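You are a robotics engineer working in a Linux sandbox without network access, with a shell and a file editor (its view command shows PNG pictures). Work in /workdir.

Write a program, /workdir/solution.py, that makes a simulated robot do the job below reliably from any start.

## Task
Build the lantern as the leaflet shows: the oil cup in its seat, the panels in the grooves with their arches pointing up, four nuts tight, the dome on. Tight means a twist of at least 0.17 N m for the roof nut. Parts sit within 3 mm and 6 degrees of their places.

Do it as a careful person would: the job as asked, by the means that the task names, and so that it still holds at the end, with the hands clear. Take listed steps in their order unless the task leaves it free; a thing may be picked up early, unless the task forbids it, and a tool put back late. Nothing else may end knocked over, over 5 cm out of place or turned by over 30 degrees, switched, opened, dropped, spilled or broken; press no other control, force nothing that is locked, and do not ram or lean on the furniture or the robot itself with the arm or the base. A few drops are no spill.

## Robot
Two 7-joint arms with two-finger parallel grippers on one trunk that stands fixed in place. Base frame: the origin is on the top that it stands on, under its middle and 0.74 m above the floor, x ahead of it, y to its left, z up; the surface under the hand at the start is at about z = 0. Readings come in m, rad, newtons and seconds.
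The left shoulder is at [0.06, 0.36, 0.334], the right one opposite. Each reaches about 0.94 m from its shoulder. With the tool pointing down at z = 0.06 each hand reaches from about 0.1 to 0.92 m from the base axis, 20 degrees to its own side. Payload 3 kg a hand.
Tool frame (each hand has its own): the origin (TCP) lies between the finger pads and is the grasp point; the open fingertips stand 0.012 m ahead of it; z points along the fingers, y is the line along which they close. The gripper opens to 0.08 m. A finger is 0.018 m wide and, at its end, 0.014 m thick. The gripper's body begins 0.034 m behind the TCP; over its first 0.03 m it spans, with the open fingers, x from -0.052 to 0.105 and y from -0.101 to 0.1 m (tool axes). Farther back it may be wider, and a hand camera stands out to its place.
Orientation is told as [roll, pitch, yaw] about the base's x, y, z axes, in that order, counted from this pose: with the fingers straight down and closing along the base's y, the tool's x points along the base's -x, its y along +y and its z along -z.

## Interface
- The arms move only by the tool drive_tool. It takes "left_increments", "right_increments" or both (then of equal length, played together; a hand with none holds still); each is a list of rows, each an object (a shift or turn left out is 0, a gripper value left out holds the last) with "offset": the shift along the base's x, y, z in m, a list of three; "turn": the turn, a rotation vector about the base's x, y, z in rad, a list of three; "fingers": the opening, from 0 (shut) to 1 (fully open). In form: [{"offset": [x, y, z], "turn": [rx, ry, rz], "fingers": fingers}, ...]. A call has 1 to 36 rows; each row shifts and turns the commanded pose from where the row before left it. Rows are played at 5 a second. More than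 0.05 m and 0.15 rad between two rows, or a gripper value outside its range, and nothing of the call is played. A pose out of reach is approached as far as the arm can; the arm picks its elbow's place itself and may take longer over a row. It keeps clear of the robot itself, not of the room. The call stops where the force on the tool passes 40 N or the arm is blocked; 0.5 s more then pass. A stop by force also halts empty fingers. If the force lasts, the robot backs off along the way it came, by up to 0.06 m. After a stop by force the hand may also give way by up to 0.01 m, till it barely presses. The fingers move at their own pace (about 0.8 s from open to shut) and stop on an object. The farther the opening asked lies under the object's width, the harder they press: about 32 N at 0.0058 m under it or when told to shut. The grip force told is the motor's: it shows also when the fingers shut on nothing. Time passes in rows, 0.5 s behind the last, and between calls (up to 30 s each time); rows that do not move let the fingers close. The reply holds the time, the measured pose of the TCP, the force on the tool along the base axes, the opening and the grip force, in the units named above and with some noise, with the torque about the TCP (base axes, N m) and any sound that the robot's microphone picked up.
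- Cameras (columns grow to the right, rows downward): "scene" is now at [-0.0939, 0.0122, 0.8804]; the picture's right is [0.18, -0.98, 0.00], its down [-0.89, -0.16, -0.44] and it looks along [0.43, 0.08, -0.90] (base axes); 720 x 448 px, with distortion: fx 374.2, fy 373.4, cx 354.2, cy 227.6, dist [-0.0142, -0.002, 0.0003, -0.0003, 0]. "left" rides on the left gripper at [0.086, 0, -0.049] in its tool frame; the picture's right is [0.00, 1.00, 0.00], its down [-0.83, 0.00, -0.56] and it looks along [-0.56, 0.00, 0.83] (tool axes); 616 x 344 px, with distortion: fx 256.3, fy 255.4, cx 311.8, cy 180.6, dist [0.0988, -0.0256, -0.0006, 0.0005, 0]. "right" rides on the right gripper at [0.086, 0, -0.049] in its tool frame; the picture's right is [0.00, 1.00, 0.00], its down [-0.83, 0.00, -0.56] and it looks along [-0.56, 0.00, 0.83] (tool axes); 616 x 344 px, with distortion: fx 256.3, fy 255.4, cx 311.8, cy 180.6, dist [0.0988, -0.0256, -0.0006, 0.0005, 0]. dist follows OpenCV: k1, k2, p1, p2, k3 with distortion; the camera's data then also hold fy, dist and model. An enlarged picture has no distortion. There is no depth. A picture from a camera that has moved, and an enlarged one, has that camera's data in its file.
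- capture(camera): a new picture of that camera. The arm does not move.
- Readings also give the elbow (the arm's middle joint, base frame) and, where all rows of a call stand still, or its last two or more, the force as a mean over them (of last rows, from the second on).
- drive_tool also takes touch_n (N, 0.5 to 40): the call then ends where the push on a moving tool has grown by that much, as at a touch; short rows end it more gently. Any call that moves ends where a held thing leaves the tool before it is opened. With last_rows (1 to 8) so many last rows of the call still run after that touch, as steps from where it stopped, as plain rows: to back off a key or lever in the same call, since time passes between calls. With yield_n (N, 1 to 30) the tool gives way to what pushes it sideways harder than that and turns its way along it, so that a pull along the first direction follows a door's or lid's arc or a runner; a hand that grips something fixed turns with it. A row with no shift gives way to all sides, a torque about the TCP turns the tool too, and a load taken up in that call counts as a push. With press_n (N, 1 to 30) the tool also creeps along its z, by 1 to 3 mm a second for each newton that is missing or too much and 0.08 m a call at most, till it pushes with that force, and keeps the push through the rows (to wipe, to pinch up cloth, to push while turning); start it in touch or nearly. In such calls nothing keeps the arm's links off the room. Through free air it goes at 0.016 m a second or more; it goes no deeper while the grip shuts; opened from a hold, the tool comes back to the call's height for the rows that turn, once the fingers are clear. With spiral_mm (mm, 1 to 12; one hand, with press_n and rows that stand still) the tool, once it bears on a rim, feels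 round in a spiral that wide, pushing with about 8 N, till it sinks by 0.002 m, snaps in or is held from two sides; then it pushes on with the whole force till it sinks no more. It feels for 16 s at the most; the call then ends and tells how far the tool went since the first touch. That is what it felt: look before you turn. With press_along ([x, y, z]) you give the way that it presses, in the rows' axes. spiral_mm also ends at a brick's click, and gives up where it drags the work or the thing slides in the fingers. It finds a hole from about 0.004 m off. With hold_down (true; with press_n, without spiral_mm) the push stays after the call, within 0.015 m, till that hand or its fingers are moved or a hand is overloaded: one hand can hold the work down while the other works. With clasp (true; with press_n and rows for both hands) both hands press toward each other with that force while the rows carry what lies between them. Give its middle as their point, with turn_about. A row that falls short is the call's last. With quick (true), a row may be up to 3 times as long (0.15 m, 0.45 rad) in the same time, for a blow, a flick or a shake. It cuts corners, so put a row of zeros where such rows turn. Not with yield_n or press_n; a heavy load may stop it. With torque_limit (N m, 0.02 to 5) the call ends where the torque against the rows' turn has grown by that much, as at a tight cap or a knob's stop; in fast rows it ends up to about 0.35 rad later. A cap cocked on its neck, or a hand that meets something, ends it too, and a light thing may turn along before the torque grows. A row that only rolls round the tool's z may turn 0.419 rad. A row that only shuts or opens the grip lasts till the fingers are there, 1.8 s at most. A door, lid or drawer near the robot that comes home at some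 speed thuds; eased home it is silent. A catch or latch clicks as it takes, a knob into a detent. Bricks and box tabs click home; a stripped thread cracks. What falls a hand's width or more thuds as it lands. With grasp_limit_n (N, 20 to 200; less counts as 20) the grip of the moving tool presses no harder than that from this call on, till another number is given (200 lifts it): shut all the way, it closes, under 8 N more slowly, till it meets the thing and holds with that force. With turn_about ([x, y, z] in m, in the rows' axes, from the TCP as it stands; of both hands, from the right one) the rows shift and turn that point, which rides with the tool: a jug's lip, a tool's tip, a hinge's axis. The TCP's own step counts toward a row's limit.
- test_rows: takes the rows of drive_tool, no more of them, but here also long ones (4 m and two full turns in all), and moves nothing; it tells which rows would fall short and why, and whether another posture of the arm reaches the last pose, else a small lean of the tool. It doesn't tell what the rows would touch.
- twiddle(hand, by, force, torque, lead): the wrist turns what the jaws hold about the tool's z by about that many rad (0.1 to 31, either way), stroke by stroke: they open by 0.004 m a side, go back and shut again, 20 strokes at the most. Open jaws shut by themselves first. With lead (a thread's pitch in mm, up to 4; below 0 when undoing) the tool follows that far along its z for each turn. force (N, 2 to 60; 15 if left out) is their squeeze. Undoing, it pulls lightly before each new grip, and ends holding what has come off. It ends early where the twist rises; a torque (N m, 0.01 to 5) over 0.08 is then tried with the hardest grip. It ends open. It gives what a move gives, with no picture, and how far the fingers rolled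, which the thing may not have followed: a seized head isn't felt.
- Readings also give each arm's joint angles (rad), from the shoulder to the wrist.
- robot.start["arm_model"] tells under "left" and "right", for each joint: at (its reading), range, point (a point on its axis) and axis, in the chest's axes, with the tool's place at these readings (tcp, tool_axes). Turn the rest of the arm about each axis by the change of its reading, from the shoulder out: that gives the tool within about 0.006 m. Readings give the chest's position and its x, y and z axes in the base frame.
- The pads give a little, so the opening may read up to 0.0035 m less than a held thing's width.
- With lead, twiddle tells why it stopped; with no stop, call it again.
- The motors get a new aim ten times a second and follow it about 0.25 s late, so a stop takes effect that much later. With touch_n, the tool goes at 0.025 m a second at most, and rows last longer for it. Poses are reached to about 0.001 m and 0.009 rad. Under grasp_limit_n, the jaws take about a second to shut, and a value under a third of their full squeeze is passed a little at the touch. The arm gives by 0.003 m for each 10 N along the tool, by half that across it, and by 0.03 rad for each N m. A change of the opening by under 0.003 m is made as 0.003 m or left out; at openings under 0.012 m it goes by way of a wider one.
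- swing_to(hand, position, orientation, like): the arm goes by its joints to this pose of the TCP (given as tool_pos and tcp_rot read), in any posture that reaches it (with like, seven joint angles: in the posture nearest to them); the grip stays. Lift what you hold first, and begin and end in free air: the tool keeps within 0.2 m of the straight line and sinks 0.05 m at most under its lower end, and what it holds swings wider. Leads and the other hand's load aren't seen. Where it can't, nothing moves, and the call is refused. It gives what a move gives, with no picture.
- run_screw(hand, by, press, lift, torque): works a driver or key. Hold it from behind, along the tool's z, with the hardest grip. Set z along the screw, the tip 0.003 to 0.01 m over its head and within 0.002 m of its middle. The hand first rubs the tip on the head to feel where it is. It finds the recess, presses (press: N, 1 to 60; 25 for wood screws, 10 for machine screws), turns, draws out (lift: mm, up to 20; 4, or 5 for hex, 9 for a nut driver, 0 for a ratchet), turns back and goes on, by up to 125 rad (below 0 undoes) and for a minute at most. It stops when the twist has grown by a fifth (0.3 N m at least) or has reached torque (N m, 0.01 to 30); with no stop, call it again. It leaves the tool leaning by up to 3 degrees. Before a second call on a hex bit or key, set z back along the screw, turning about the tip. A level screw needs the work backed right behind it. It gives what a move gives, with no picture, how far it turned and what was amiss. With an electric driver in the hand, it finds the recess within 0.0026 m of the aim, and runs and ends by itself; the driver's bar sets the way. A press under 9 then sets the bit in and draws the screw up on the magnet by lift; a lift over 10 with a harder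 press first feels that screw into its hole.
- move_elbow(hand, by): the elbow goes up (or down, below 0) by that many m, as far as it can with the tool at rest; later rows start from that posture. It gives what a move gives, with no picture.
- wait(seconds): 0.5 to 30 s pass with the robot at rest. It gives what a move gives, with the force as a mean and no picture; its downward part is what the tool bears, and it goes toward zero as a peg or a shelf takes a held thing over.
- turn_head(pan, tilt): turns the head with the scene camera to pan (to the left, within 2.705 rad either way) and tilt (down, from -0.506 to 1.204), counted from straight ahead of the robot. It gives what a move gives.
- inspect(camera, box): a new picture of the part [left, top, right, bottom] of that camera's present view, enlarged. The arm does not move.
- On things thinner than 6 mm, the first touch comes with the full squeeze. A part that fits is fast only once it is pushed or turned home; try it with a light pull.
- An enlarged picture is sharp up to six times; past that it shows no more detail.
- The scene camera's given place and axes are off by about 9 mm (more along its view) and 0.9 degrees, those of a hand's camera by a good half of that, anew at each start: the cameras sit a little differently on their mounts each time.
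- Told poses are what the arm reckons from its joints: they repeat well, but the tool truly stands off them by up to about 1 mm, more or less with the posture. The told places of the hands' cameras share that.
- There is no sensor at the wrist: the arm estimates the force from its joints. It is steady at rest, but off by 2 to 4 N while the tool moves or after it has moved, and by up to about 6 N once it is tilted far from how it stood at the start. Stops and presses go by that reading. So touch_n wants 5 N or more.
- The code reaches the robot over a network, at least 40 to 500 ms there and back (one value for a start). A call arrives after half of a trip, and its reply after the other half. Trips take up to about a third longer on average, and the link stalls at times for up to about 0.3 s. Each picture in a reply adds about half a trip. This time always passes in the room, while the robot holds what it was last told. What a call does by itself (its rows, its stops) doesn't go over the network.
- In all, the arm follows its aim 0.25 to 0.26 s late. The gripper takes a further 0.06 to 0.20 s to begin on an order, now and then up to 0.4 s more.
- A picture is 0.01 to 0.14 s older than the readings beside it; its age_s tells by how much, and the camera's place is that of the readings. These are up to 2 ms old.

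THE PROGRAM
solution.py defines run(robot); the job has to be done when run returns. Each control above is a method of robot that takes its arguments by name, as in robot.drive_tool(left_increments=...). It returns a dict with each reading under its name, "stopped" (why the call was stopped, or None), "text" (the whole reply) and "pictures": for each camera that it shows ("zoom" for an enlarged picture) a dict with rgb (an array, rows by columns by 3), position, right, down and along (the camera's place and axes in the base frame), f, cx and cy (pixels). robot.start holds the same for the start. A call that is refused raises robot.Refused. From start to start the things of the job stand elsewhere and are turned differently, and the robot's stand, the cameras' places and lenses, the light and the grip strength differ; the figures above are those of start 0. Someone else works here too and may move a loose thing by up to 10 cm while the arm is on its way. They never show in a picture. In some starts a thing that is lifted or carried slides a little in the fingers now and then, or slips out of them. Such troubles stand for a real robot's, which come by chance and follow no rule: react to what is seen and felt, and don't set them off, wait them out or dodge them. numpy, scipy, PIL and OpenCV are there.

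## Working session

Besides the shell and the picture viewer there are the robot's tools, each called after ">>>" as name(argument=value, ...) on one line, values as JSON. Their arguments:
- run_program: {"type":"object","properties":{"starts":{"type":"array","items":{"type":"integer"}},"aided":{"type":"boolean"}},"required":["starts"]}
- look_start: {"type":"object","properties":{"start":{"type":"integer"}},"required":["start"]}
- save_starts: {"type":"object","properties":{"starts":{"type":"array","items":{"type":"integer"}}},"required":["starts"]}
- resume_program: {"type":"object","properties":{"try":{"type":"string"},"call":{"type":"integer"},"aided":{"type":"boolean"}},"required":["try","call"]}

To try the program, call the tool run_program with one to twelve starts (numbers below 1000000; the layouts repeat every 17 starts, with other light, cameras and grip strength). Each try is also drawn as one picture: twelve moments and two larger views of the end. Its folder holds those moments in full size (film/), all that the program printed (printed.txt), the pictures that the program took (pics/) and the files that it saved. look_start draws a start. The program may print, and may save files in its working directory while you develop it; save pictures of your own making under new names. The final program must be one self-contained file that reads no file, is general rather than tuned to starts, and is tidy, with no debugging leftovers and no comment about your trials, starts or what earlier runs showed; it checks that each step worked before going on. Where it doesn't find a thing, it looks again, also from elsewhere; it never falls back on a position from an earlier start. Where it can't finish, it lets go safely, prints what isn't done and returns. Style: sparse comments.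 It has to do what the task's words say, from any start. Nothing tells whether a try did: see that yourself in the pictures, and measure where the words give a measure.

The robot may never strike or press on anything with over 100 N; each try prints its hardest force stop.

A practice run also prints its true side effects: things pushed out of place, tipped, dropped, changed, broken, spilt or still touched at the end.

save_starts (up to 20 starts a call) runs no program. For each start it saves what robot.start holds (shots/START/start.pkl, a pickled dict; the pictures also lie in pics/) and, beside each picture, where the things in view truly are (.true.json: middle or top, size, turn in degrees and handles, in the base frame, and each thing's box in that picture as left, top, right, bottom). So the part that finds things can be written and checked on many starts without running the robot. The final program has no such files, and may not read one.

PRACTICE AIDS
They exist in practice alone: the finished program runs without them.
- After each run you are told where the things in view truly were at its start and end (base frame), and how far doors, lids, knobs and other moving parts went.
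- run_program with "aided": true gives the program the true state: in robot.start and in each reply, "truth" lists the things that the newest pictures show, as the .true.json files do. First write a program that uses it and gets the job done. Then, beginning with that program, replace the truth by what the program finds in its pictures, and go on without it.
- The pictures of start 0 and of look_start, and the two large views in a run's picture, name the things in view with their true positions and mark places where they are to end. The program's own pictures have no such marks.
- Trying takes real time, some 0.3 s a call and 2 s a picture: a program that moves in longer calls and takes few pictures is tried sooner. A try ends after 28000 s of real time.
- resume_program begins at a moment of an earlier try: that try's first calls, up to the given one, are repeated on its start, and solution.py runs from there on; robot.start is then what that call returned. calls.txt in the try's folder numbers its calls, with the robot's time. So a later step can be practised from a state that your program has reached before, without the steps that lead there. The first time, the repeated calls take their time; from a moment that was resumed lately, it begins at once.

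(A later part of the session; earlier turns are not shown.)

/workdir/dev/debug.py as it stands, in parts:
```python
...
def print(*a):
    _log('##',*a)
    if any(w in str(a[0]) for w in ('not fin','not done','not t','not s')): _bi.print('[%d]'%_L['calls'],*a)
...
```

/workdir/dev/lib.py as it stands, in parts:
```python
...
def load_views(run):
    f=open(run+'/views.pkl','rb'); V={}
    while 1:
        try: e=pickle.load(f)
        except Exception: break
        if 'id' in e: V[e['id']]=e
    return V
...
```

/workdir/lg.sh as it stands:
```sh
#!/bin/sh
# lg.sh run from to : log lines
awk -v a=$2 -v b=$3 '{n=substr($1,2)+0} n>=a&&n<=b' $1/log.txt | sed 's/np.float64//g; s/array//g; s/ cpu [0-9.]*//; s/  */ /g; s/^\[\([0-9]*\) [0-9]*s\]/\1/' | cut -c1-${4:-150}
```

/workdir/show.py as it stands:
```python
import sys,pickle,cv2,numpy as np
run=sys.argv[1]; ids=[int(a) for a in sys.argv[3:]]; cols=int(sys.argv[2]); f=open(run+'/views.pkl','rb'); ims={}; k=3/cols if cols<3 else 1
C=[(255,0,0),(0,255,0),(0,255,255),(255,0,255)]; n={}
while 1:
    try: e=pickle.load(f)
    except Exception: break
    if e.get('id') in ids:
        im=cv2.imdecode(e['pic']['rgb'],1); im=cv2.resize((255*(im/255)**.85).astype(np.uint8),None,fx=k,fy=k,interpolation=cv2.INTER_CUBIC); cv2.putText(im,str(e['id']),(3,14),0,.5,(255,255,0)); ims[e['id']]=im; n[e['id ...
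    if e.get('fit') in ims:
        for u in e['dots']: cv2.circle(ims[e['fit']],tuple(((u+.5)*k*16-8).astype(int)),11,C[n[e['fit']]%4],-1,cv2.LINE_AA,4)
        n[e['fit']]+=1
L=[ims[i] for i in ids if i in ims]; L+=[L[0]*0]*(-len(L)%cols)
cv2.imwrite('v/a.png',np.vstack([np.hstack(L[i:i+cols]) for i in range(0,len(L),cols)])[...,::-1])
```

>>> run_program(starts=[91,92,93,94,95,96,97,98], aided=true)

```text
start 91: the program ran to its end; ended at 2293 s after 1281 calls; force stops 0; side effects: none; picture: runs/047_start91/film.png
truly, at the start (base frame, m): lantern base middle [0.467, 0.321, 0.009], turned 147.0 degrees; oil cup middle [0.407, -0.131, 0.013], turned 87.0 degrees; lantern roof middle [0.351, 0.092, 0.009], turned -42.0 degrees; pierced panel middle [0.317, 0.542, 0.052], turned -117.0 degrees; grooved post middle [0.211, 0.635, 0.064], turned -78.0 degrees; pierced panel middle [0.353, 0.524, 0.052], turned -117.0 degrees; grooved post middle [0.222, 0.584, 0.064], turned -78.0 degrees; pierced panel middle [0.388, 0.506, 0.052], turned -117.0 degrees; grooved post middle [0.233, 0.533, 0.064], turned -78.0 degrees; pierced panel middle [0.424, 0.488, 0.052], turned -117.0 degrees; lantern dome middle [0.147, 0.161, 0.039], turned -93.0 degrees; roof nut middle [0.31, 0.256, 0.012], turned -145.0 degrees; roof nut middle [0.524, 0.147, 0.012], turned 39.0 degrees; roof nut middle [0.168, 0.273, 0.012], turned 17.0 degrees; roof nut middle [0.201, 0.09, 0.012], turned 125.0 degrees; lantern leaflet middle [0.573, -0.124, 0.133], turned -88.0 degrees
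truly, at the end (base frame, m): lantern base middle [0.467, 0.323, 0.009], turned 146.0 degrees; oil cup middle [0.467, 0.322, 0.026], turned -97.0 degrees; lantern roof middle [0.36, 0.04, 0.009], turned -60.0 degrees; grooved post middle [0.478, 0.266, 0.06], turned 56.0 degrees; pierced panel middle [0.49, 0.357, 0.059], turned 147.0 degrees; grooved post middle [0.455, 0.379, 0.06], turned -123.0 degrees; pierced panel middle [0.501, 0.3, 0.059], turned -123.0 degrees; grooved post middle [0.524, 0.334, 0.06], turned 146.0 degrees; pierced panel middle [0.434, 0.303, 0.05], turned -34.0 degrees; grooved post middle [0.41, 0.311, 0.06], turned -32.0 degrees; pierced panel middle [0.31, 0.179, 0.001], turned 27.0 degrees; lantern dome middle [0.147, 0.161, 0.039], turned -93.0 degrees; roof nut middle [0.242, 0.021, 0.017], turned 61.0 degrees; roof nut middle [0.22, -0.061, 0.017], turned -90.0 degrees; roof nut middle [0.301, -0.161, 0.017], turned -45.0 degrees; roof nut middle [0.299, -0.065, 0.017], turned -62.0 degrees
[1271] not finished: too many troubles in one step
[1281] not done: a panel is not in its place
[1281] not done: a panel is not in its place
[1281] not done: a roof is not in its place
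[1281] not done: a nut is not in its place
[1281] not done: a nut is not in its place
[1281] not done: a nut is not in its place
[1281] not done: a nut is not in its place
[1281] not done: a dome is not in its place

start 92: the program ran to its end; ended at 1888 s after 870 calls; force stops 0; side effects: none; picture: runs/047_start92/film.png
truly, at the start (base frame, m): lantern base middle [0.402, -0.268, 0.009], turned -106.0 degrees; oil cup middle [0.463, -0.407, 0.013], turned -37.0 degrees; lantern roof middle [0.43, 0.043, 0.009], turned -112.0 degrees; grooved post middle [0.289, 0.308, 0.064], turned -106.0 degrees; pierced panel middle [0.42, 0.242, 0.052], turned -73.0 degrees; grooved post middle [0.274, 0.258, 0.064], turned -106.0 degrees; pierced panel middle [0.458, 0.254, 0.052], turned -73.0 degrees; grooved post middle [0.26, 0.208, 0.064], turned -106.0 degrees; pierced panel middle [0.497, 0.266, 0.052], turned -73.0 degrees; grooved post middle [0.246, 0.158, 0.064], turned -106.0 degrees; pierced panel middle [0.535, 0.277, 0.052], turned -73.0 degrees; lantern dome middle [0.295, -0.407, 0.039], turned -87.0 degrees; roof nut middle [0.288, -0.306, 0.012], turned 149.0 degrees; roof nut middle [0.381, -0.141, 0.012], turned -82.0 degrees; roof nut middle [0.17, -0.241, 0.012], turned -80.0 degrees; roof nut middle [0.235, -0.174, 0.012], turned 89.0 degrees
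truly, at the end (base frame, m): lantern base middle [0.402, -0.268, 0.009], turned -106.0 degrees; lantern roof middle [0.402, -0.267, 0.114], turned 164.0 degrees; grooved post middle [0.43, -0.318, 0.06], turned 71.0 degrees; grooved post middle [0.374, -0.217, 0.06], turned -110.0 degrees; pierced panel middle [0.363, -0.256, 0.059], turned -105.0 degrees; grooved post middle [0.351, -0.296, 0.06], turned -20.0 degrees; pierced panel middle [0.39, -0.307, 0.059], turned -15.0 degrees; lantern dome middle [0.403, -0.268, 0.155], turned -73.0 degrees; roof nut middle [0.351, -0.296, 0.125], turned 67.0 degrees; roof nut middle [0.43, -0.318, 0.126], turned -134.0 degrees; roof nut middle [0.374, -0.217, 0.125], turned 63.0 degrees; roof nut middle [0.453, -0.24, 0.126], turned 148.0 degrees

start 93: the program ran to its end; ended at 2197 s after 1197 calls; force stops 0; side effects: none; picture: runs/047_start93/film.png
truly, at the start (base frame, m): lantern base middle [0.354, 0.011, 0.009], turned -28.0 degrees; lantern roof middle [0.596, -0.147, 0.009], turned 100.0 degrees; grooved post middle [0.212, 0.265, 0.064], turned -120.0 degrees; pierced panel middle [0.344, 0.226, 0.052], turned -94.0 degrees; grooved post middle [0.186, 0.221, 0.064], turned -120.0 degrees; pierced panel middle [0.384, 0.223, 0.052], turned -94.0 degrees; grooved post middle [0.16, 0.176, 0.064], turned -120.0 degrees; pierced panel middle [0.424, 0.221, 0.052], turned -94.0 degrees; grooved post middle [0.134, 0.131, 0.064], turned -120.0 degrees; pierced panel middle [0.463, 0.218, 0.052], turned -94.0 degrees; lantern dome middle [0.279, -0.246, 0.039], turned 98.0 degrees; roof nut middle [0.383, -0.407, 0.012], turned -91.0 degrees; roof nut middle [0.367, -0.463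, 0.012], turned -60.0 degrees; roof nut middle [0.193, -0.229, 0.012], turned -176.0 degrees; roof nut middle [0.485, -0.141, 0.012], turned -72.0 degrees; panel rack middle [0.402, 0.222, 0.011], turned -94.0 degrees
truly, at the end (base frame, m): lantern base middle [0.354, 0.011, 0.009], turned -28.0 degrees; oil cup middle [0.354, 0.01, 0.026], turned 31.0 degrees; lantern roof middle [0.596, -0.147, 0.009], turned 100.0 degrees; grooved post middle [0.337, 0.066, 0.06], turned -118.0 degrees; pierced panel middle [0.373, 0.047, 0.059], turned -28.0 degrees; grooved post middle [0.41, 0.028, 0.06], turned 152.0 degrees; pierced panel middle [0.335, -0.026, 0.059], turned 153.0 degrees; grooved post middle [0.298, -0.006, 0.06], turned -28.0 degrees; pierced panel middle [0.391, -0.008, 0.059], turned 63.0 degrees; grooved post middle [0.371, -0.045, 0.06], turned 60.0 degrees; pierced panel middle [0.44, -0.16, 0.001], turned 120.0 degrees; lantern dome middle [0.529, 0.323, 0.039], turned -81.0 degrees; roof nut middle [0.56, 0.239, 0.017], turned -1.0 degrees; roof nut middle [0.579, -0.02, 0.017], turned 150.0 degrees; roof nut middle [0.6, 0.158, 0.017], turned -107.0 degrees; roof nut middle [0.582, 0.062, 0.017], turned 0.0 degrees
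[1191] not finished: too many troubles in one step
[1196] not done: a panel is not in its place
[1196] not done: a panel is not in its place
[1196] not done: a roof is not in its place
[1196] not done: a nut is not in its place
[1196] not done: a nut is not in its place
[1196] not done: a nut is not in its place
[1196] not done: a nut is not in its place
[1196] not done: a dome is not in its place

start 94: the program ran to its end; ended at 2794 s after 1347 calls; force stops 1, the hardest at 40 N; side effects: none; picture: runs/047_start94/film.png
truly, at the start (base frame, m): lantern base middle [0.421, 0.089, 0.009], turned 27.0 degrees; oil cup middle [0.565, -0.041, 0.013], turned -167.0 degrees; lantern roof middle [0.202, 0.027, 0.009], turned 130.0 degrees; grooved post middle [0.286, 0.325, 0.064], turned -106.0 degrees; pierced panel middle [0.394, 0.272, 0.052], turned -86.0 degrees; grooved post middle [0.271, 0.275, 0.064], turned -106.0 degrees; pierced panel middle [0.434, 0.275, 0.052], turned -86.0 degrees; grooved post middle [0.257, 0.225, 0.064], turned -106.0 degrees; pierced panel middle [0.474, 0.278, 0.052], turned -86.0 degrees; grooved post middle [0.243, 0.175, 0.064], turned -106.0 degrees; pierced panel middle [0.514, 0.281, 0.052], turned -86.0 degrees; lantern dome middle [0.243, -0.24, 0.039], turned -162.0 degrees; roof nut middle [0.417, -0.174, 0.012], turned -174.0 degrees; roof nut middle [0.381, -0.125, 0.012], turned -166.0 degrees; roof nut middle [0.319, -0.314, 0.012], turned -119.0 degrees; roof nut middle [0.326, -0.419, 0.012], turned -106.0 degrees
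truly, at the end (base frame, m): lantern base middle [0.421, 0.089, 0.009], turned 26.0 degrees; lantern roof middle [0.421, 0.09, 0.114], turned 26.0 degrees; grooved post middle [0.44, 0.144, 0.06], turned -158.0 degrees; pierced panel middle [0.439, 0.053, 0.059], turned -153.0 degrees; grooved post middle [0.476, 0.071, 0.06], turned 112.0 degrees; pierced panel middle [0.403, 0.127, 0.059], turned 26.0 degrees; grooved post middle [0.402, 0.035, 0.06], turned 22.0 degrees; pierced panel middle [0.384, 0.071, 0.059], turned -63.0 degrees; grooved post middle [0.366, 0.108, 0.06], turned -67.0 degrees; pierced panel middle [0.458, 0.107, 0.059], turned -63.0 degrees; lantern dome middle [0.422, 0.09, 0.155], turned -61.0 degrees; roof nut middle [0.366, 0.108, 0.125], turned -81.0 degrees; roof nut middle [0.402, 0.035, 0.125], turned -176.0 degrees; roof nut middle [0.476, 0.071, 0.125], turned -53.0 degrees; roof nut middle [0.44, 0.144, 0.125], turned -55.0 degrees

start 95: the program ran to its end; ended at 2008 s after 1030 calls; force stops 0; side effects: none; picture: runs/047_start95/film.png
truly, at the start (base frame, m): lantern base middle [0.363, 0.016, 0.009], turned -177.0 degrees; oil cup middle [0.202, 0.068, 0.013], turned 43.0 degrees; lantern roof middle [0.507, 0.01, 0.009], turned -89.0 degrees; grooved post middle [0.285, 0.341, 0.064], turned -108.0 degrees; pierced panel middle [0.474, 0.167, 0.052], turned -102.0 degrees; grooved post middle [0.269, 0.291, 0.064], turned -108.0 degrees; pierced panel middle [0.514, 0.159, 0.052], turned -102.0 degrees; grooved post middle [0.253, 0.242, 0.064], turned -108.0 degrees; pierced panel middle [0.553, 0.15, 0.052], turned -102.0 degrees; grooved post middle [0.238, 0.192, 0.064], turned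 -108.0 degrees; pierced panel middle [0.592, 0.142, 0.052], turned -102.0 degrees; lantern dome middle [0.409, -0.154, 0.039], turned -68.0 degrees; roof nut middle [0.274, -0.389, 0.012], turned -132.0 degrees; roof nut middle [0.305, -0.188, 0.012], turned -21.0 degrees; roof nut middle [0.205, -0.048, 0.012], turned -147.0 degrees; roof nut middle [0.45, -0.232, 0.012], turned -90.0 degrees
truly, at the end (base frame, m): lantern base middle [0.361, 0.016, 0.009], turned -178.0 degrees; lantern roof middle [0.361, 0.016, 0.114], turned 3.0 degrees; grooved post middle [0.403, -0.024, 0.06], turned 90.0 degrees; pierced panel middle [0.32, 0.015, 0.059], turned -88.0 degrees; grooved post middle [0.401, 0.058, 0.06], turned 178.0 degrees; pierced panel middle [0.36, 0.057, 0.059], turned 3.0 degrees; grooved post middle [0.319, 0.055, 0.06], turned -92.0 degrees; pierced panel middle [0.362, -0.025, 0.059], turned 2.0 degrees; grooved post middle [0.321, -0.026, 0.06], turned -2.0 degrees; pierced panel middle [0.402, 0.017, 0.059], turned -88.0 degrees; lantern dome middle [0.36, 0.016, 0.155], turned -80.0 degrees; roof nut middle [0.403, -0.024, 0.126], turned 123.0 degrees; roof nut middle [0.319, 0.055, 0.125], turned -136.0 degrees; roof nut middle [0.401, 0.058, 0.126], turned -64.0 degrees; roof nut middle [0.321, -0.026, 0.125], turned 90.0 degrees

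start 96: the program ran to its end; ended at 1260 s after 691 calls; force stops 1, the hardest at 40 N; side effects: none; picture: runs/047_start96/film.png
truly, at the start (base frame, m): lantern base middle [0.45, 0.021, 0.009], turned -126.0 degrees; oil cup middle [0.26, -0.09, 0.013], turned -122.0 degrees; lantern roof middle [0.464, -0.188, 0.009], turned -85.0 degrees; grooved post middle [0.249, 0.3, 0.064], turned -125.0 degrees; pierced panel middle [0.375, 0.223, 0.052], turned -107.0 degrees; grooved post middle [0.219, 0.258, 0.064], turned -125.0 degrees; pierced panel middle [0.413, 0.212, 0.052], turned -107.0 degrees; grooved post middle [0.19, 0.215, 0.064], turned -125.0 degrees; pierced panel middle [0.451, 0.2, 0.052], turned -107.0 degrees; grooved post middle [0.16, 0.172, 0.064], turned -125.0 degrees; pierced panel middle [0.49, 0.188, 0.052], turned -107.0 degrees; lantern dome middle [0.355, -0.403, 0.039], turned 165.0 degrees; roof nut middle [0.211, -0.325, 0.012], turned 178.0 degrees; roof nut middle [0.312, -0.186, 0.012], turned -77.0 degrees; roof nut middle [0.348, -0.278, 0.012], turned 53.0 degrees; roof nut middle [0.166, -0.064, 0.012], turned -168.0 degrees
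truly, at the end (base frame, m): lantern base middle [0.452, 0.02, 0.009], turned -127.0 degrees; oil cup middle [0.451, 0.02, 0.026], turned 156.0 degrees; lantern roof middle [0.464, -0.188, 0.009], turned -85.0 degrees; grooved post middle [0.46, -0.037, 0.06], turned 54.0 degrees; pierced panel middle [0.354, 0.242, 0.051], turned -117.0 degrees; grooved post middle [0.443, 0.078, 0.06], turned -127.0 degrees; pierced panel middle [0.389, 0.224, 0.051], turned -117.0 degrees; grooved post middle [0.509, 0.029, 0.06], turned 144.0 degrees; pierced panel middle [0.425, 0.206, 0.051], turned -117.0 degrees; grooved post middle [0.58, 0.44, 0.007], turned -8.0 degrees; pierced panel middle [0.461, 0.188, 0.051], turned -117.0 degrees; lantern dome middle [0.355, -0.403, 0.039], turned 165.0 degrees; roof nut middle [0.221, 0.0, 0.017], turned 29.0 degrees; roof nut middle [0.341, -0.18, 0.017], turned 30.0 degrees; roof nut middle [0.281, 0.099, 0.017], turned -29.0 degrees; roof nut middle [0.598, -0.117, 0.017], turned 91.0 degrees
[687] not finished: the post could not be mounted
[691] not done: a post is not in its place
[691] not done: a panel is not in its place
[691] not done: a panel is not in its place
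[691] not done: a panel is not in its place
[691] not done: a panel is not in its place
[691] not done: a roof is not in its place
[691] not done: a nut is not in its place
[691] not done: a nut is not in its place
[691] not done: a nut is not in its place
[691] not done: a nut is not in its place
[691] not done: a dome is not in its place

start 97: the program ran to its end; ended at 1819 s after 921 calls; force stops 0; side effects: none; picture: runs/047_start97/film.png
truly, at the start (base frame, m): lantern base middle [0.29, 0.02, 0.009], turned -161.0 degrees; oil cup middle [0.455, -0.103, 0.013], turned 20.0 degrees; lantern roof middle [0.295, -0.197, 0.009], turned -91.0 degrees; grooved post middle [0.233, 0.319, 0.064], turned -94.0 degrees; pierced panel middle [0.409, 0.232, 0.052], turned -86.0 degrees; grooved post middle [0.229, 0.267, 0.064], turned -94.0 degrees; pierced panel middle [0.449, 0.234, 0.052], turned -86.0 degrees; grooved post middle [0.226, 0.215, 0.064], turned -94.0 degrees; pierced panel middle [0.488, 0.237, 0.052], turned -86.0 degrees; grooved post middle [0.222, 0.163, 0.064], turned -94.0 degrees; pierced panel middle [0.528, 0.239, 0.052], turned -86.0 degrees; lantern dome middle [0.312, -0.366, 0.039], turned -36.0 degrees; roof nut middle [0.397, -0.292, 0.012], turned -127.0 degrees; roof nut middle [0.444, -0.194, 0.012], turned 118.0 degrees; roof nut middle [0.34, -0.416, 0.012], turned -99.0 degrees; roof nut middle [0.452, -0.329, 0.012], turned -81.0 degrees
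truly, at the end (base frame, m): lantern base middle [0.293, 0.019, 0.009], turned -162.0 degrees; oil cup middle [0.293, 0.019, 0.026], turned 26.0 degrees; lantern roof middle [0.295, -0.197, 0.009], turned -91.0 degrees; grooved post middle [0.345, -0.007, 0.06], turned 108.0 degrees; pierced panel middle [0.333, 0.031, 0.059], turned -73.0 degrees; grooved post middle [0.235, 0.074, 0.017], turned -72.0 degrees; pierced panel middle [0.305, -0.02, 0.059], turned 18.0 degrees; grooved post middle [0.312, 0.141, 0.012], turned -176.0 degrees; pierced panel middle [0.285, 0.033, 0.04], turned 9.0 degrees; grooved post middle [0.266, -0.033, 0.06], turned 17.0 degrees; pierced panel middle [0.529, 0.239, 0.052], turned -86.0 degrees; lantern dome middle [0.312, -0.366, 0.039], turned -36.0 degrees; roof nut middle [0.423, -0.282, 0.017], turned -59.0 degrees; roof nut middle [0.486, 0.083, 0.011], turned -107.0 degrees; roof nut middle [0.541, 0.021, 0.017], turned 61.0 degrees; roof nut middle [0.6, 0.099, 0.017], turned -90.0 degrees
[917] not finished: too many troubles in one step
[921] not done: a panel is not in its place
[921] not done: a panel is not in its place
[921] not done: a roof is not in its place
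[921] not done: a nut is not in its place
[921] not done: a nut is not in its place
[921] not done: a nut is not in its place
[921] not done: a nut is not in its place
[921] not done: a dome is not in its place

start 98: the program ran to its end; ended at 1061 s after 645 calls; force stops 0; side effects: none; picture: runs/047_start98/film.png
truly, at the start (base frame, m): lantern base middle [0.359, 0.181, 0.009], turned -32.0 degrees; oil cup middle [0.479, 0.23, 0.013], turned 138.0 degrees; lantern roof middle [0.364, -0.06, 0.009], turned 153.0 degrees; grooved post middle [0.283, 0.5, 0.064], turned -85.0 degrees; pierced panel middle [0.507, 0.423, 0.052], turned -67.0 degrees; grooved post middle [0.287, 0.448, 0.064], turned -85.0 degrees; pierced panel middle [0.544, 0.438, 0.052], turned -67.0 degrees; grooved post middle [0.291, 0.396, 0.064], turned -85.0 degrees; pierced panel middle [0.581, 0.454, 0.052], turned -67.0 degrees; grooved post middle [0.295, 0.344, 0.064], turned -85.0 degrees; pierced panel middle [0.618, 0.469, 0.052], turned -67.0 degrees; lantern dome middle [0.425, -0.213, 0.039], turned -88.0 degrees; roof nut middle [0.17, 0.121, 0.012], turned 11.0 degrees; roof nut middle [0.164, -0.047, 0.012], turned 74.0 degrees; roof nut middle [0.564, 0.21, 0.012], turned -165.0 degrees; roof nut middle [0.241, 0.2, 0.012], turned 162.0 degrees
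truly, at the end (base frame, m): lantern base middle [0.359, 0.181, 0.009], turned -32.0 degrees; oil cup middle [0.36, 0.181, 0.026], turned 164.0 degrees; lantern roof middle [0.364, -0.06, 0.009], turned 153.0 degrees; grooved post middle [0.416, 0.194, 0.06], turned 147.0 degrees; pierced panel middle [0.507, 0.423, 0.051], turned -67.0 degrees; grooved post middle [0.302, 0.168, 0.06], turned -32.0 degrees; pierced panel middle [0.595, 0.46, 0.023], turned -67.0 degrees; grooved post middle [0.372, 0.124, 0.06], turned 58.0 degrees; pierced panel middle [0.382, 0.216, 0.059], turned -32.0 degrees; grooved post middle [0.346, 0.238, 0.06], turned -123.0 degrees; pierced panel middle [0.394, 0.158, 0.059], turned 58.0 degrees; lantern dome middle [0.425, -0.213, 0.039], turned -88.0 degrees; roof nut middle [0.261, 0.039, 0.017], turned 0.0 degrees; roof nut middle [0.22, -0.039, 0.017], turned 63.0 degrees; roof nut middle [0.479, 0.062, 0.017], turned 120.0 degrees; roof nut middle [0.579, 0.123, 0.017], turned 114.0 degrees
[640] not finished: too many troubles in one step
[645] not done: a panel is not in its place
[645] not done: a panel is not in its place
[645] not done: a roof is not in its place
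[645] not done: a nut is not in its place
[645] not done: a nut is not in its place
[645] not done: a nut is not in its place
[645] not done: a nut is not in its place
[645] not done: a dome is not in its place
```

```bash
cd /workdir; cat > sum2.sh <<'E'
#!/bin/sh
./sum.sh "$@" | sed -E 's/ \| [0-9]+:(!the held thing left the tool \(injected\)|HEARD [a-z_]* thud|lay_down nut|fetch nut|REFUSED swing_to)//g; s/ \| T[0-9]//g; s/; the commanded[^|]*//g; s/the hand met something on its way down to/met/g; s/no hand can bring the ([a-z]*) to its place/nohand/g; s/ than was planned for//g'
E
chmod +x sum2.sh; for s in 91 93 96 97 98; do ./sum2.sh runs/047_start$s | sed -E 's/^.*(FAULT cup|FAULT nut)[^|]*\|( [0-9]+:seek[^|]*\|)?( [0-9]+:FAULT (post|panel))/\3/' | cut -c1-1900; done
```

```text
== runs/047_start91
38:lay_down nut | 81:seek nut | 120:seek nut | 193:!stopped (left hand): the held thing left the tool | 198:seek nut | 344:FAULT post [456. 379.  15.] | 408:FAULT post [411. 309.  21.] | 475:FAULT post [411. 309.  15.] | 489:seek post | 538:!the post has its grooves on other sides | 636:FAULT panel [446. 288. 132.] | 642:seek panel | 685:doubt_posts | 685:straighten post | 762:!the panel is not in its place in the panel rack | 765:seek panel | 782:lay_down panel | 782:clear_round panel | 782:rake panel | 791:seek panel | 808:lay_down panel | 808:clear_round panel | 808:rake panel | 817:seek panel | 865:panel -5.0 | 869:!the panel is not seen in its place | 872:seek panel | 913:panel -4.6 | 917:!the base is not where it was | 930:seek panel | 965:lay_down panel | 965:clear_round panel | 965:lay_down panel | 965:rake panel | 973:seek panel | 991:lay_down panel | 991:clear_round panel | 1011:lay_down panel | 1011:clear_round panel | 1011:lay_down panel | 1011:rake panel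 | 1022:seek panel | 1043:lay_down panel | 1076:!the panel cannot be made out in the fingers | 1093:seek panel | 1111:lay_down panel | 1147:!the panel cannot be made out in the fingers | 1179:seek panel | 1210:!the panel cannot be made out in the fingers | 1230:seek panel | 1262:!the panel cannot be made out in the fingers | 1271:not finished: too many troubles in one step | 1281:not done: a panel is not in its place | 1281:not done: a roof is not in its place | 1281:not done: a nut is not in its place | 1281:not done: a dome is not in its place | 1281:END cpu 425.657473967
== runs/047_start93
24:lay_down nut | 70:seek nut | 114:seek nut | 317:FAULT post [369. -44.  15.] | 380:FAULT post [373. -44.  25.] | 439:FAULT panel [375.  47. 131.] | 445:seek panel | 492:FAULT panel [382. 223. 111.] | 499:seek panel | 613:FAULT panel [390.  -9. 131.] | 619:seek panel | 660:FAULT panel [319.  31. 117.] | 667:seek panel | 716:panel 45.8 | 726:panel 30.8 | 736:panel 9.2 | 740:doubt_posts | 740:straighten post | 811:seek panel | 927:lay_down panel | 933:!the panel lies the other way round | 959:!stopped in row 4 (right hand): the held thing left the tool | 964:seek panel | 983:lay_down panel | 983:clear_round panel | 1002:lay_down panel | 1002:clear_round panel | 1021:lay_down panel | 1021:clear_round panel | 1033:FAULT dome [540. 340.  30.] | 1040:seek dome | 1057:lay_down panel | 1057:clear_round panel | 1057:rake panel | 1066:seek panel | 1084:lay_down panel | 1088:!the panel lies the other way round | 1091:lay_down panel | 1114:!the panel lies the other way round | 1117:lay_down panel | 1121:!the panel lies the other way round | 1128:!the panel lies the other way round | 1131:lay_down panel | 1135:!the panel lies the other way round | 1142:!the panel lies the other way round | 1145:lay_down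 panel | 1149:!the panel lies the other way round | 1156:!the panel lies the other way round | 1159:lay_down panel | 1163:!the panel lies the other way round | 1170:!the panel lies the other way round | 1173:lay_down panel | 1177:!the panel lies the other way round | 1184:!the panel lies the other way round | 1187:lay_down panel | 1191:!the panel lies the other way round | 1191:not finished: too many troubles in one step | 1196:not done: a panel is not in its place | 1196:not done: a roof is not in its place | 1196:not done: a nut is not in its place | 1196:not done: a dome is not in its place | 1196:END cpu 504.092064591
== runs/047_start96
 246:FAULT post [393.  13.  15.] | 264:post 13.7 | felt 11.9 | 265:post 11.9 | 274:post 11.7 | felt 9.8 | 275:post 9.8 | 284:post 9.9 | felt 7.8 | 285:post 7.8 | 287:!the post does not go into its place | 301:post 7.8 | felt 6.2 | 302:post 6.2 | 311:post 6.4 | felt 4.8 | 312:post 4.8 | 349:FAULT post [190. 214.  22.] | 387:FAULT post [394.  12.  28.] | 400:seek post | 418:lay_down post | 418:clear_round post | 418:rake post | 420:STOP drive_tool stopped in row 4 (left hand): the force on the tool passed its limit at 40 | 420:!stopped in row 4 (left hand): the force on the tool passed its limit at 40 N (the reading | 423:lay_down post | 423:clear_round post | 423:rake post | 432:seek post | 450:lay_down post | 469:lay_down post | 487:lay_down post | 505:lay_down post | 524:lay_down post | 542:lay_down post | 559:lay_down post | 578:lay_down post | 597:lay_down post | 615:lay_down post | 634:lay_down post | 651:lay_down post | 669:lay_down post | 687:not finished: the post could not be mounted | 691:not done: a post is not in its place | 691:not done: a panel is not in its place | 691:not done: a roof is not in its place | 691:not done: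 a nut is not in its place | 691:not done: a dome is not in its place | 691:END cpu 263.946006786
== runs/047_start97
 223:FAULT post [298. 114. 206.] | 229:seek post | 333:lay_down post | 333:clear_round post | 333:rake post | 341:seek post | 363:lay_down post | 363:clear_round post | 363:rake post | 373:seek post | 389:lay_down post | 389:clear_round post | 399:!stopped in row 2 (right hand): the held thing left the tool | 404:seek nut | 423:lay_down post | 423:clear_round post | 423:rake post | 431:seek post | 470:post 10.1 | felt -1.2 | 479:!the post has its grooves on other sides | 523:FAULT post [321.  70.  33.] | 536:seek post | 585:!the post has its grooves on other sides | 602:!stopped in row 4 (right hand): the held thing left the tool | 607:seek post | 629:!the post has its grooves on other sides | 652:FAULT post [266. -33.  19.] | 762:FAULT panel [283.  58. 135.] | 768:seek panel | 788:lay_down panel | 788:clear_round panel | 788:rake panel | 797:seek panel | 816:lay_down panel | 816:clear_round panel | 816:rake panel | 824:seek panel | 867:!the panel is not seen in its place | 869:seek panel | 897:lay_down panel | 897:clear_round panel | 897:rake panel | 897:!nohand | 899:lay_down panel | 899:clear_round panel | 899:rake panel | 899:!nohand | 901:lay_down panel | 901:clear_round panel | 901:rake panel | 901:!nohand | 903:lay_down panel | 903:clear_round panel | 903:rake panel | 903:!nohand | 905:lay_down panel | 905:clear_round panel | 905:rake panel | 905:!nohand | 907:lay_down panel | 907:clear_round panel | 907:rake panel | 907:!nohand | 909:lay_down panel | 909:clear_round panel | 909:rake panel | 909:!nohand | 911:lay_down panel | 911:clear_round panel | 911:rake panel | 911:!nohand | 913:lay_down panel | 913:clear_round panel | 913:rake panel | 913:!nohand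 | 915:lay_down panel | 915:clear_round panel | 915:rake panel | 915:!nohand | 917:lay_down panel | 917:clear_round panel | 917:rake panel | 917:!nohand | 917:not finished: too many troubles in one step | 921:not 
== runs/047_start98
65:lay_down nut | 117:FAULT nut [589. 134.  58.] | 124:seek nut | 196:FAULT cup [480. 230.  12.] | 202:!stopped in row 1 (right hand): the held thing left the tool | 207:seek cup | 300:FAULT post [346. 237.  15.] | 317:post -1.6 | 366:FAULT post [345. 238.  28.] | 373:seek post | 416:post 9.4 | felt -1.8 | 417:post -1.8 | 459:FAULT panel [615. 469.  54.] | 466:seek panel | 548:FAULT panel [542. 438.  83.] | 555:seek panel | 571:lay_down panel | 573:!the panel stands off the place that was planned for | 576:lay_down panel | 580:!the panel lies the other way round | 583:lay_down panel | 587:!the panel stands off the place that was planned for | 590:lay_down panel | 594:!the panel lies the other way round | 597:lay_down panel | 600:!the panel stands off the place that was planned for | 603:lay_down panel | 607:!the panel lies the other way round | 610:lay_down panel | 613:!the panel stands off the place that was planned for | 616:lay_down panel | 620:!the panel lies the other way round | 623:lay_down panel | 626:!the panel stands off the place that was planned for | 629:lay_down panel | 633:!the panel lies the other way round | 636:lay_down panel | 640:!the panel stands off the place that was planned for | 640:not finished: too many troubles in one step | 645:not done: a panel is not in its place | 645:not done: a roof is not in its place | 645:not done: a nut is not in its place | 645:not done: a dome is not in its place | 645:END cpu 232.940035834
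```

```bash
cd /workdir; ./lg.sh runs/047_start93 1084 1135 140 | grep -vE "merit|recover|make_room" | head -40; python3 show.py runs/047_start93 3 1088 1114 1121 1128 1135 1142
```

```text
1084 fit v1080 panel 0.18 mv [-0.5 -0.7 0. ] [-0. -0. -0.] err [0.7 1.2 5.8] -0.2 tilt 2.9/0
1084 fit v1080 panel 0.69 mv [-3.6 -2.3 -0. ] [ 0. -0. -0.4] err [-2.9 -1.1 5.8] -0.6 tilt 2.9/0
1084 candidates (([ 0.33, -0.13, 0.01]), [1080, 1082, 1084])
1084 choose ('panel', inf)
1084 lay_down panel 
1084 choose ('panel', 4.09, 'left', ([0.92, 0.65, 0.11, 1.76, 0.12, 1.19, 0.32]), 'pinch 0 tilt 28')
1084 approach panel 
1086 fit v1086 panel 0.96 mv [-0.1 1.2 0.4] [ 0. -0. 0.2] err [-1.1 0.8 0.6] -0.2 tilt 90.0/90
1088 fit v1088 panel 0.94 mv [ 0.6 -0.2 0.4] [-0. 0. -0.] err [-0.6 0.6 0.6] -0.2 tilt 90.0/90
1088 ## trouble: the panel lies the other way round than was planned for
1091 choose ('panel', inf)
1091 lay_down panel 
1091 choose ('panel', 4.61, 'left', ([0.97, 0.64, 0.05, 1.76, 0.16, 1.2 , 0.29]), 'pinch 0 tilt 28')
1091 approach panel 
1093 fit v1093 panel 0.93 mv [-0.6 -0. 0.5] [ 0. -0. -0.] err [-1.2 0.6 0.7] -0.2 tilt 90.0/90
1095 fit v1095 panel 0.91 mv [0.5 0.4 0.2] [ 0. 0. -0.1] err [-0.6 1.1 0.4] -0.3 tilt 90.0/90
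1095 take panel 
1101 set_down left panel 
1105 fit v1105 panel* 0.80 mv [ 0.1 -0. -0.2] [ 0.3 -0.1 0. ] err [-0. 0.5 -0.3] -0.1 tilt 89.9/90
1105 fit v1105 panel* 0.83 mv [ 0. -0. 3.3] [-0. 0. 0.] err [-0.1 0.5 0. ] -0.1 tilt 90.1/90
1105 fit v1105 panel* 0.84 mv [ 0.1 -0.1 0.1] [-0.1 0.1 0.1] err [-0. 0.5 0.1] -0.0 tilt 90.2/90
1105 fit v1105 panel* 0.35 mv [0. 0. 8.5] [-0. 0. 0.] err [-0.1 0.5 -2.8] -0.1 tilt 90.1/90
1105 fit v1105 panel* 0.68 mv [ 0.3 -1. 0.4] [-0.5 0.4 0. ] err [ 0.2 -0.5 -2.8] -0.1 tilt 90.7/90
1105 fit v1105 panel* 0.32 mv [ 0. -0. 3.] [-0. 0. 0.] err [ -0.1 0.5 -16.3] -0.1 tilt 90.1/90
1105 fit v1105 panel* 0.76 mv [-1.7 -0.1 1.8] [-1. 2.2 0.2] err [ -1.9 0.5 -16.4] 0.1 tilt 92.5/90
1105 fit v1105 panel* 0.79 mv [0. 0. 0.] [-0. 0. 0.] err [-0.1 0.5 -0.3] -0.1 tilt 90.1/90
1105 fit v1105 panel* 0.80 mv [ 0.1 -0. -0.2] [ 0.3 -0.1 0. ] err [-0. 0.5 -0.3] -0.1 tilt 89.9/90
1106 release left panel 
1110 fit v1110 panel 0.93 mv [-0.6 0.6 0.4] [-0. -0. -0.1] err [-0.6 1. 0.6] -0.1 tilt 90.0/90
1110 choose ('panel', 3.37, 'left', ([0.33, 0.78, 0.51, 1.68, 0.3 , 0.98, 1.07]), 'pinch 1 tilt 36')
1110 approach panel 
1112 fit v1112 panel 0.94 mv [-1. -1.9 0.3] [-0. 0. -0.] err [-1.6 -0.9 0.5] -0.1 tilt 90.0/90
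1114 fit v1114 panel 0.92 mv [-0. 0.4 0.1] [-0. 0. 0.] err [-1.7 -0.4 0.3] -0.1 tilt 90.0/90
1114 ## trouble: the panel lies the other way round than was planned for
1117 choose ('panel', inf)
1117 lay_down panel 
1117 choose ('panel', 4.08, 'left', ([ 1.13, 0.65, -0.11, 1.82, -0.63, 0.77, -1.1 ]), 'pinch 0 tilt 28')
1117 approach panel 
1119 fit v1119 panel 0.97 mv [ 1.7 1.4 -0. ] [-0. -0. 0.2] err [0.1 0.9 0.2] 0.1 tilt 90.0/90
1121 fit v1121 panel 0.94 mv [ 0.1 -0.7 0.5] [ 0. 0. -0.1] err [0.2 0.2 0.7] -0.0 tilt 90.0/90
```

View /workdir/v/a.png

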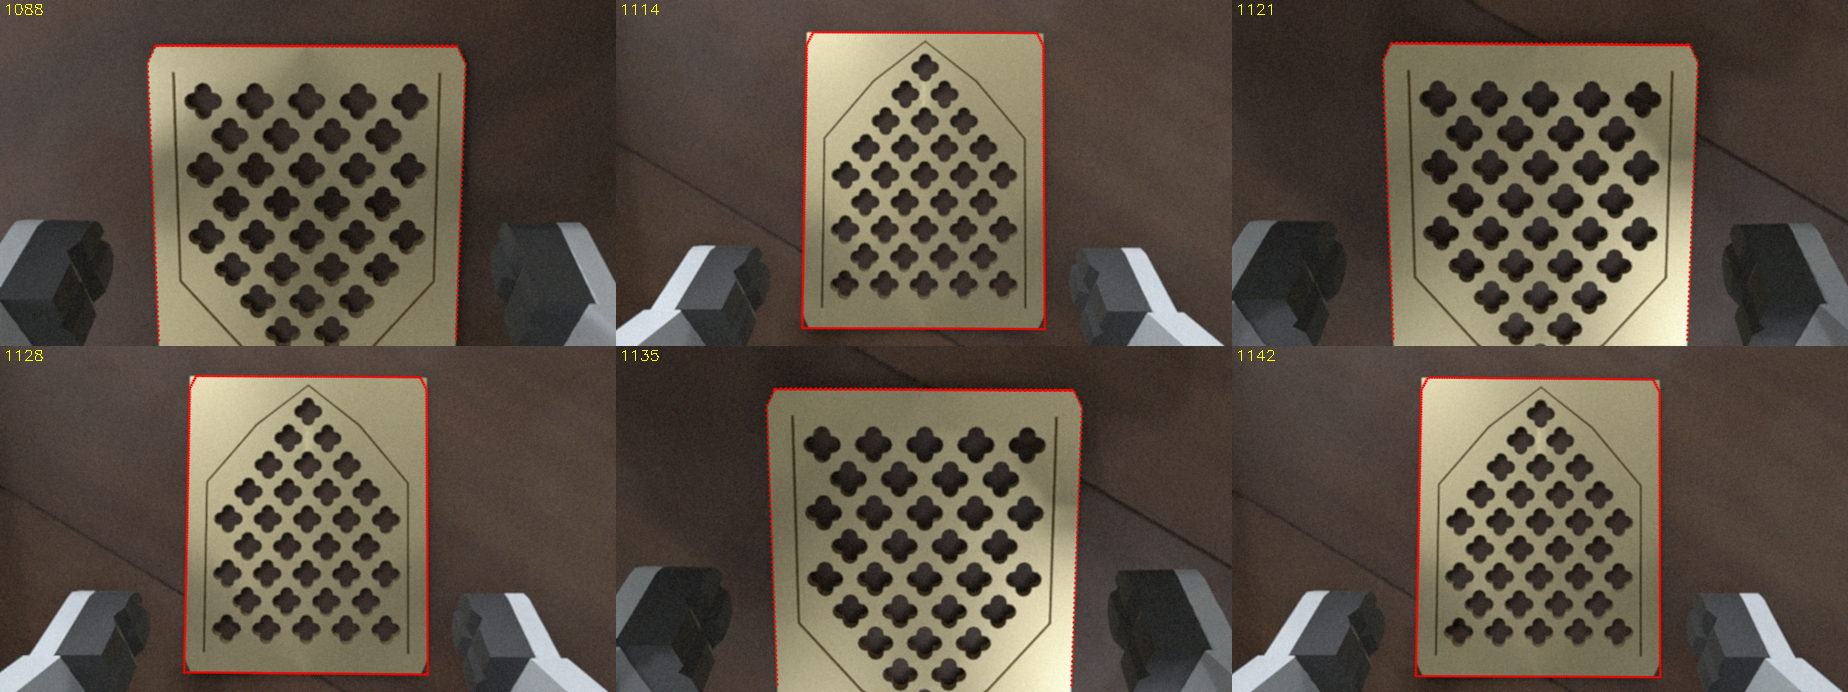

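```bash
cd /workdir; sed -n 28,76p dev/debug.py | cut -c1-250; python3 - <<'E'
exec(open('/workdir/dev/lib.py').read())
V=load_views('runs/047_start93'); e=V[1121]; print(e.keys()); print([t for t in e['truth'] if 'panel' in t['name']][-1])
E
```

```text
    return r
Cell.call=call
def _state(c):
    return [(t.kind,t.pose,getattr(t.holder,'kind',getattr(t.holder,'name',None))) for t in c.known()]
_look=Arm.look
def look(self,*a,**k):
    v=_look(self,*a,**k); v.id=_L['calls']; v.truth=_L['truth']; v.fits=[]
    p=dict(_L['pic']); p['rgb']=cv2.imencode('.png',p['rgb'])[1]
    _pk.dump(dict(id=v.id,pic=p,mount=inv(frame(p['position'],[p[a] for a in('right','down','along')]))@v.pose,wood=self.wood,tool=self.pose,opening=self.opening,truth=v.truth,state=_state(self.cell),arm=self.name),_L['out']); _L['out'].flush()
    return v
Arm.look=look
def _err(t,truth):
    c=apply(t.pose,np.array([0,0,_MID[t.kind]*MM])); L=[u for u in truth if _KIND.get(u['name'])==t.kind]
    if not L: return ''
    u=min(L,key=lambda u:norm(c-u['centre'])); per={'base':90,'roof':90,'post':360,'panel':180,'post rack':180,'panel rack':180}.get(t.kind)
    y=(heading(t.pose[:3,0])/DEG-u['yaw']+per/2)%per-per/2 if per else 0
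    return 'err %s %.1f tilt %.1f/%s'%(((c-u['centre'])/MM).round(1),y,np.arccos(np.clip(t.pose[2,2],-1,1))/DEG,u['tilt'])
_fit=View.fit
def fit(self,thing,axes,spread,others=()):
    b=thing.pose; s=_fit(self,thing,axes,spread,others); whole=thing.kind!='panel rack'
    if not _L['quiet']:
        w,r=gap(b,thing.pose); held=thing.holder in _L['cell'].arms
        _log('  fit v%d'%self.id,thing.kind+'*'*held,'%.2f'%s,'mv',(w/MM).round(1),(r/DEG).round(1),_err(thing,self.truth))
        _pk.dump(dict(fit=self.id,kind=thing.kind,dots=self.project(self.contour(thing.family() if whole else [thing],[o for o in others if o not in (thing.family() if whole else [thing])])[0])),_L['out'])
    return s
View.fit=fit
_ident=View.identify
def identify(self,*a):
    _L['quiet']=1; r=_ident(self,*a); _L['quiet']=0
    s=' '.join('%s %.2f'%(f[1].kind,f[0]) for f in sorted(self.found,key=lambda f:-f[0])[:4])
    if r: b=r[0].pose; r[0].move(r[1]); s+=' at %s '%r[1][:3,3]+_err(r[0],self.truth); r[0].move(b)
    _log('  identify v%d'%self.id,s); return r
View.identify=identify
def _wrap(cls,name,show=None):
    f=getattr(cls,name)
    def g(self,*a,**k):
        if not show: _log(name,*[getattr(x,'kind',getattr(x,'name','')) for x in a])
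        t=_time.process_time(); r=f(self,*a,**k)
        if show: _log(name,show(self,a,r),'cpu %.1f'%(_time.process_time()-t))
        return r
    setattr(cls,name,g)
for n in('approach','take','insert','set_down','release','recover','make_room','clear_round','stand_up','lay_down','screw','prepare','drag','seek','rake','fetch','return_to','straighten','check_panels','doubt_posts'): _wrap(Job,n)
_wrap(Job,'choose',lambda s,a,r:(a[0].kind,round(float(r.cost),2))+((r.arm.name,r.posture.round(2),'pinch %d tilt %.0f'%(a[1].index(r.pinch),tilt_of(a[0].pose@r.grasp)/DEG)) if r.arm else ()))
def _pose(t,P): 
    b=t.pose; t.move(P); s='%s tilt %.0f '%((apply(P,np.array([0,0,_MID[t.kind]*MM]))/MM).round(0),np.arccos(np.clip(P[2,2],-1,1))/DEG)+_err(t,_L.get('truth',[])); t.move(b); return s
_wrap(Search,'merit',lambda s,a,r:'%.2f (%.2f %.2f) '%(r,*s.parts)+_pose(s.thing,s.thing.pose))
_wrap(Search,'candidates',lambda s,a,r:(a[0].round(3),[v.id for v in s.views]))
_wrap(Cell,'map_room',lambda s,a,r:(round(s.far,3),round(s.left,3),round(s.right,3),[(t.pose[:2,3].round(3),round(heading(t.pose[:3,0])/DEG)) for t in s.leaflet]))
_wrap(Arm,'calibrate',lambda s,a,r:np.r_[s.eye[:3,3]*1000,gap(SAME,s.eye)[1]/DEG])
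dict_keys(['id', 'pic', 'mount', 'wood', 'tool', 'opening', 'truth', 'state', 'arm'])
{'name': 'pierced panel', 'centre': [0.44, -0.16, 0.001], 'size': [0.074, 0.002, 0.091], 'yaw': 120.0, 'tilt': 90, 'foot_top_z': [0.0, 0.002]}
```

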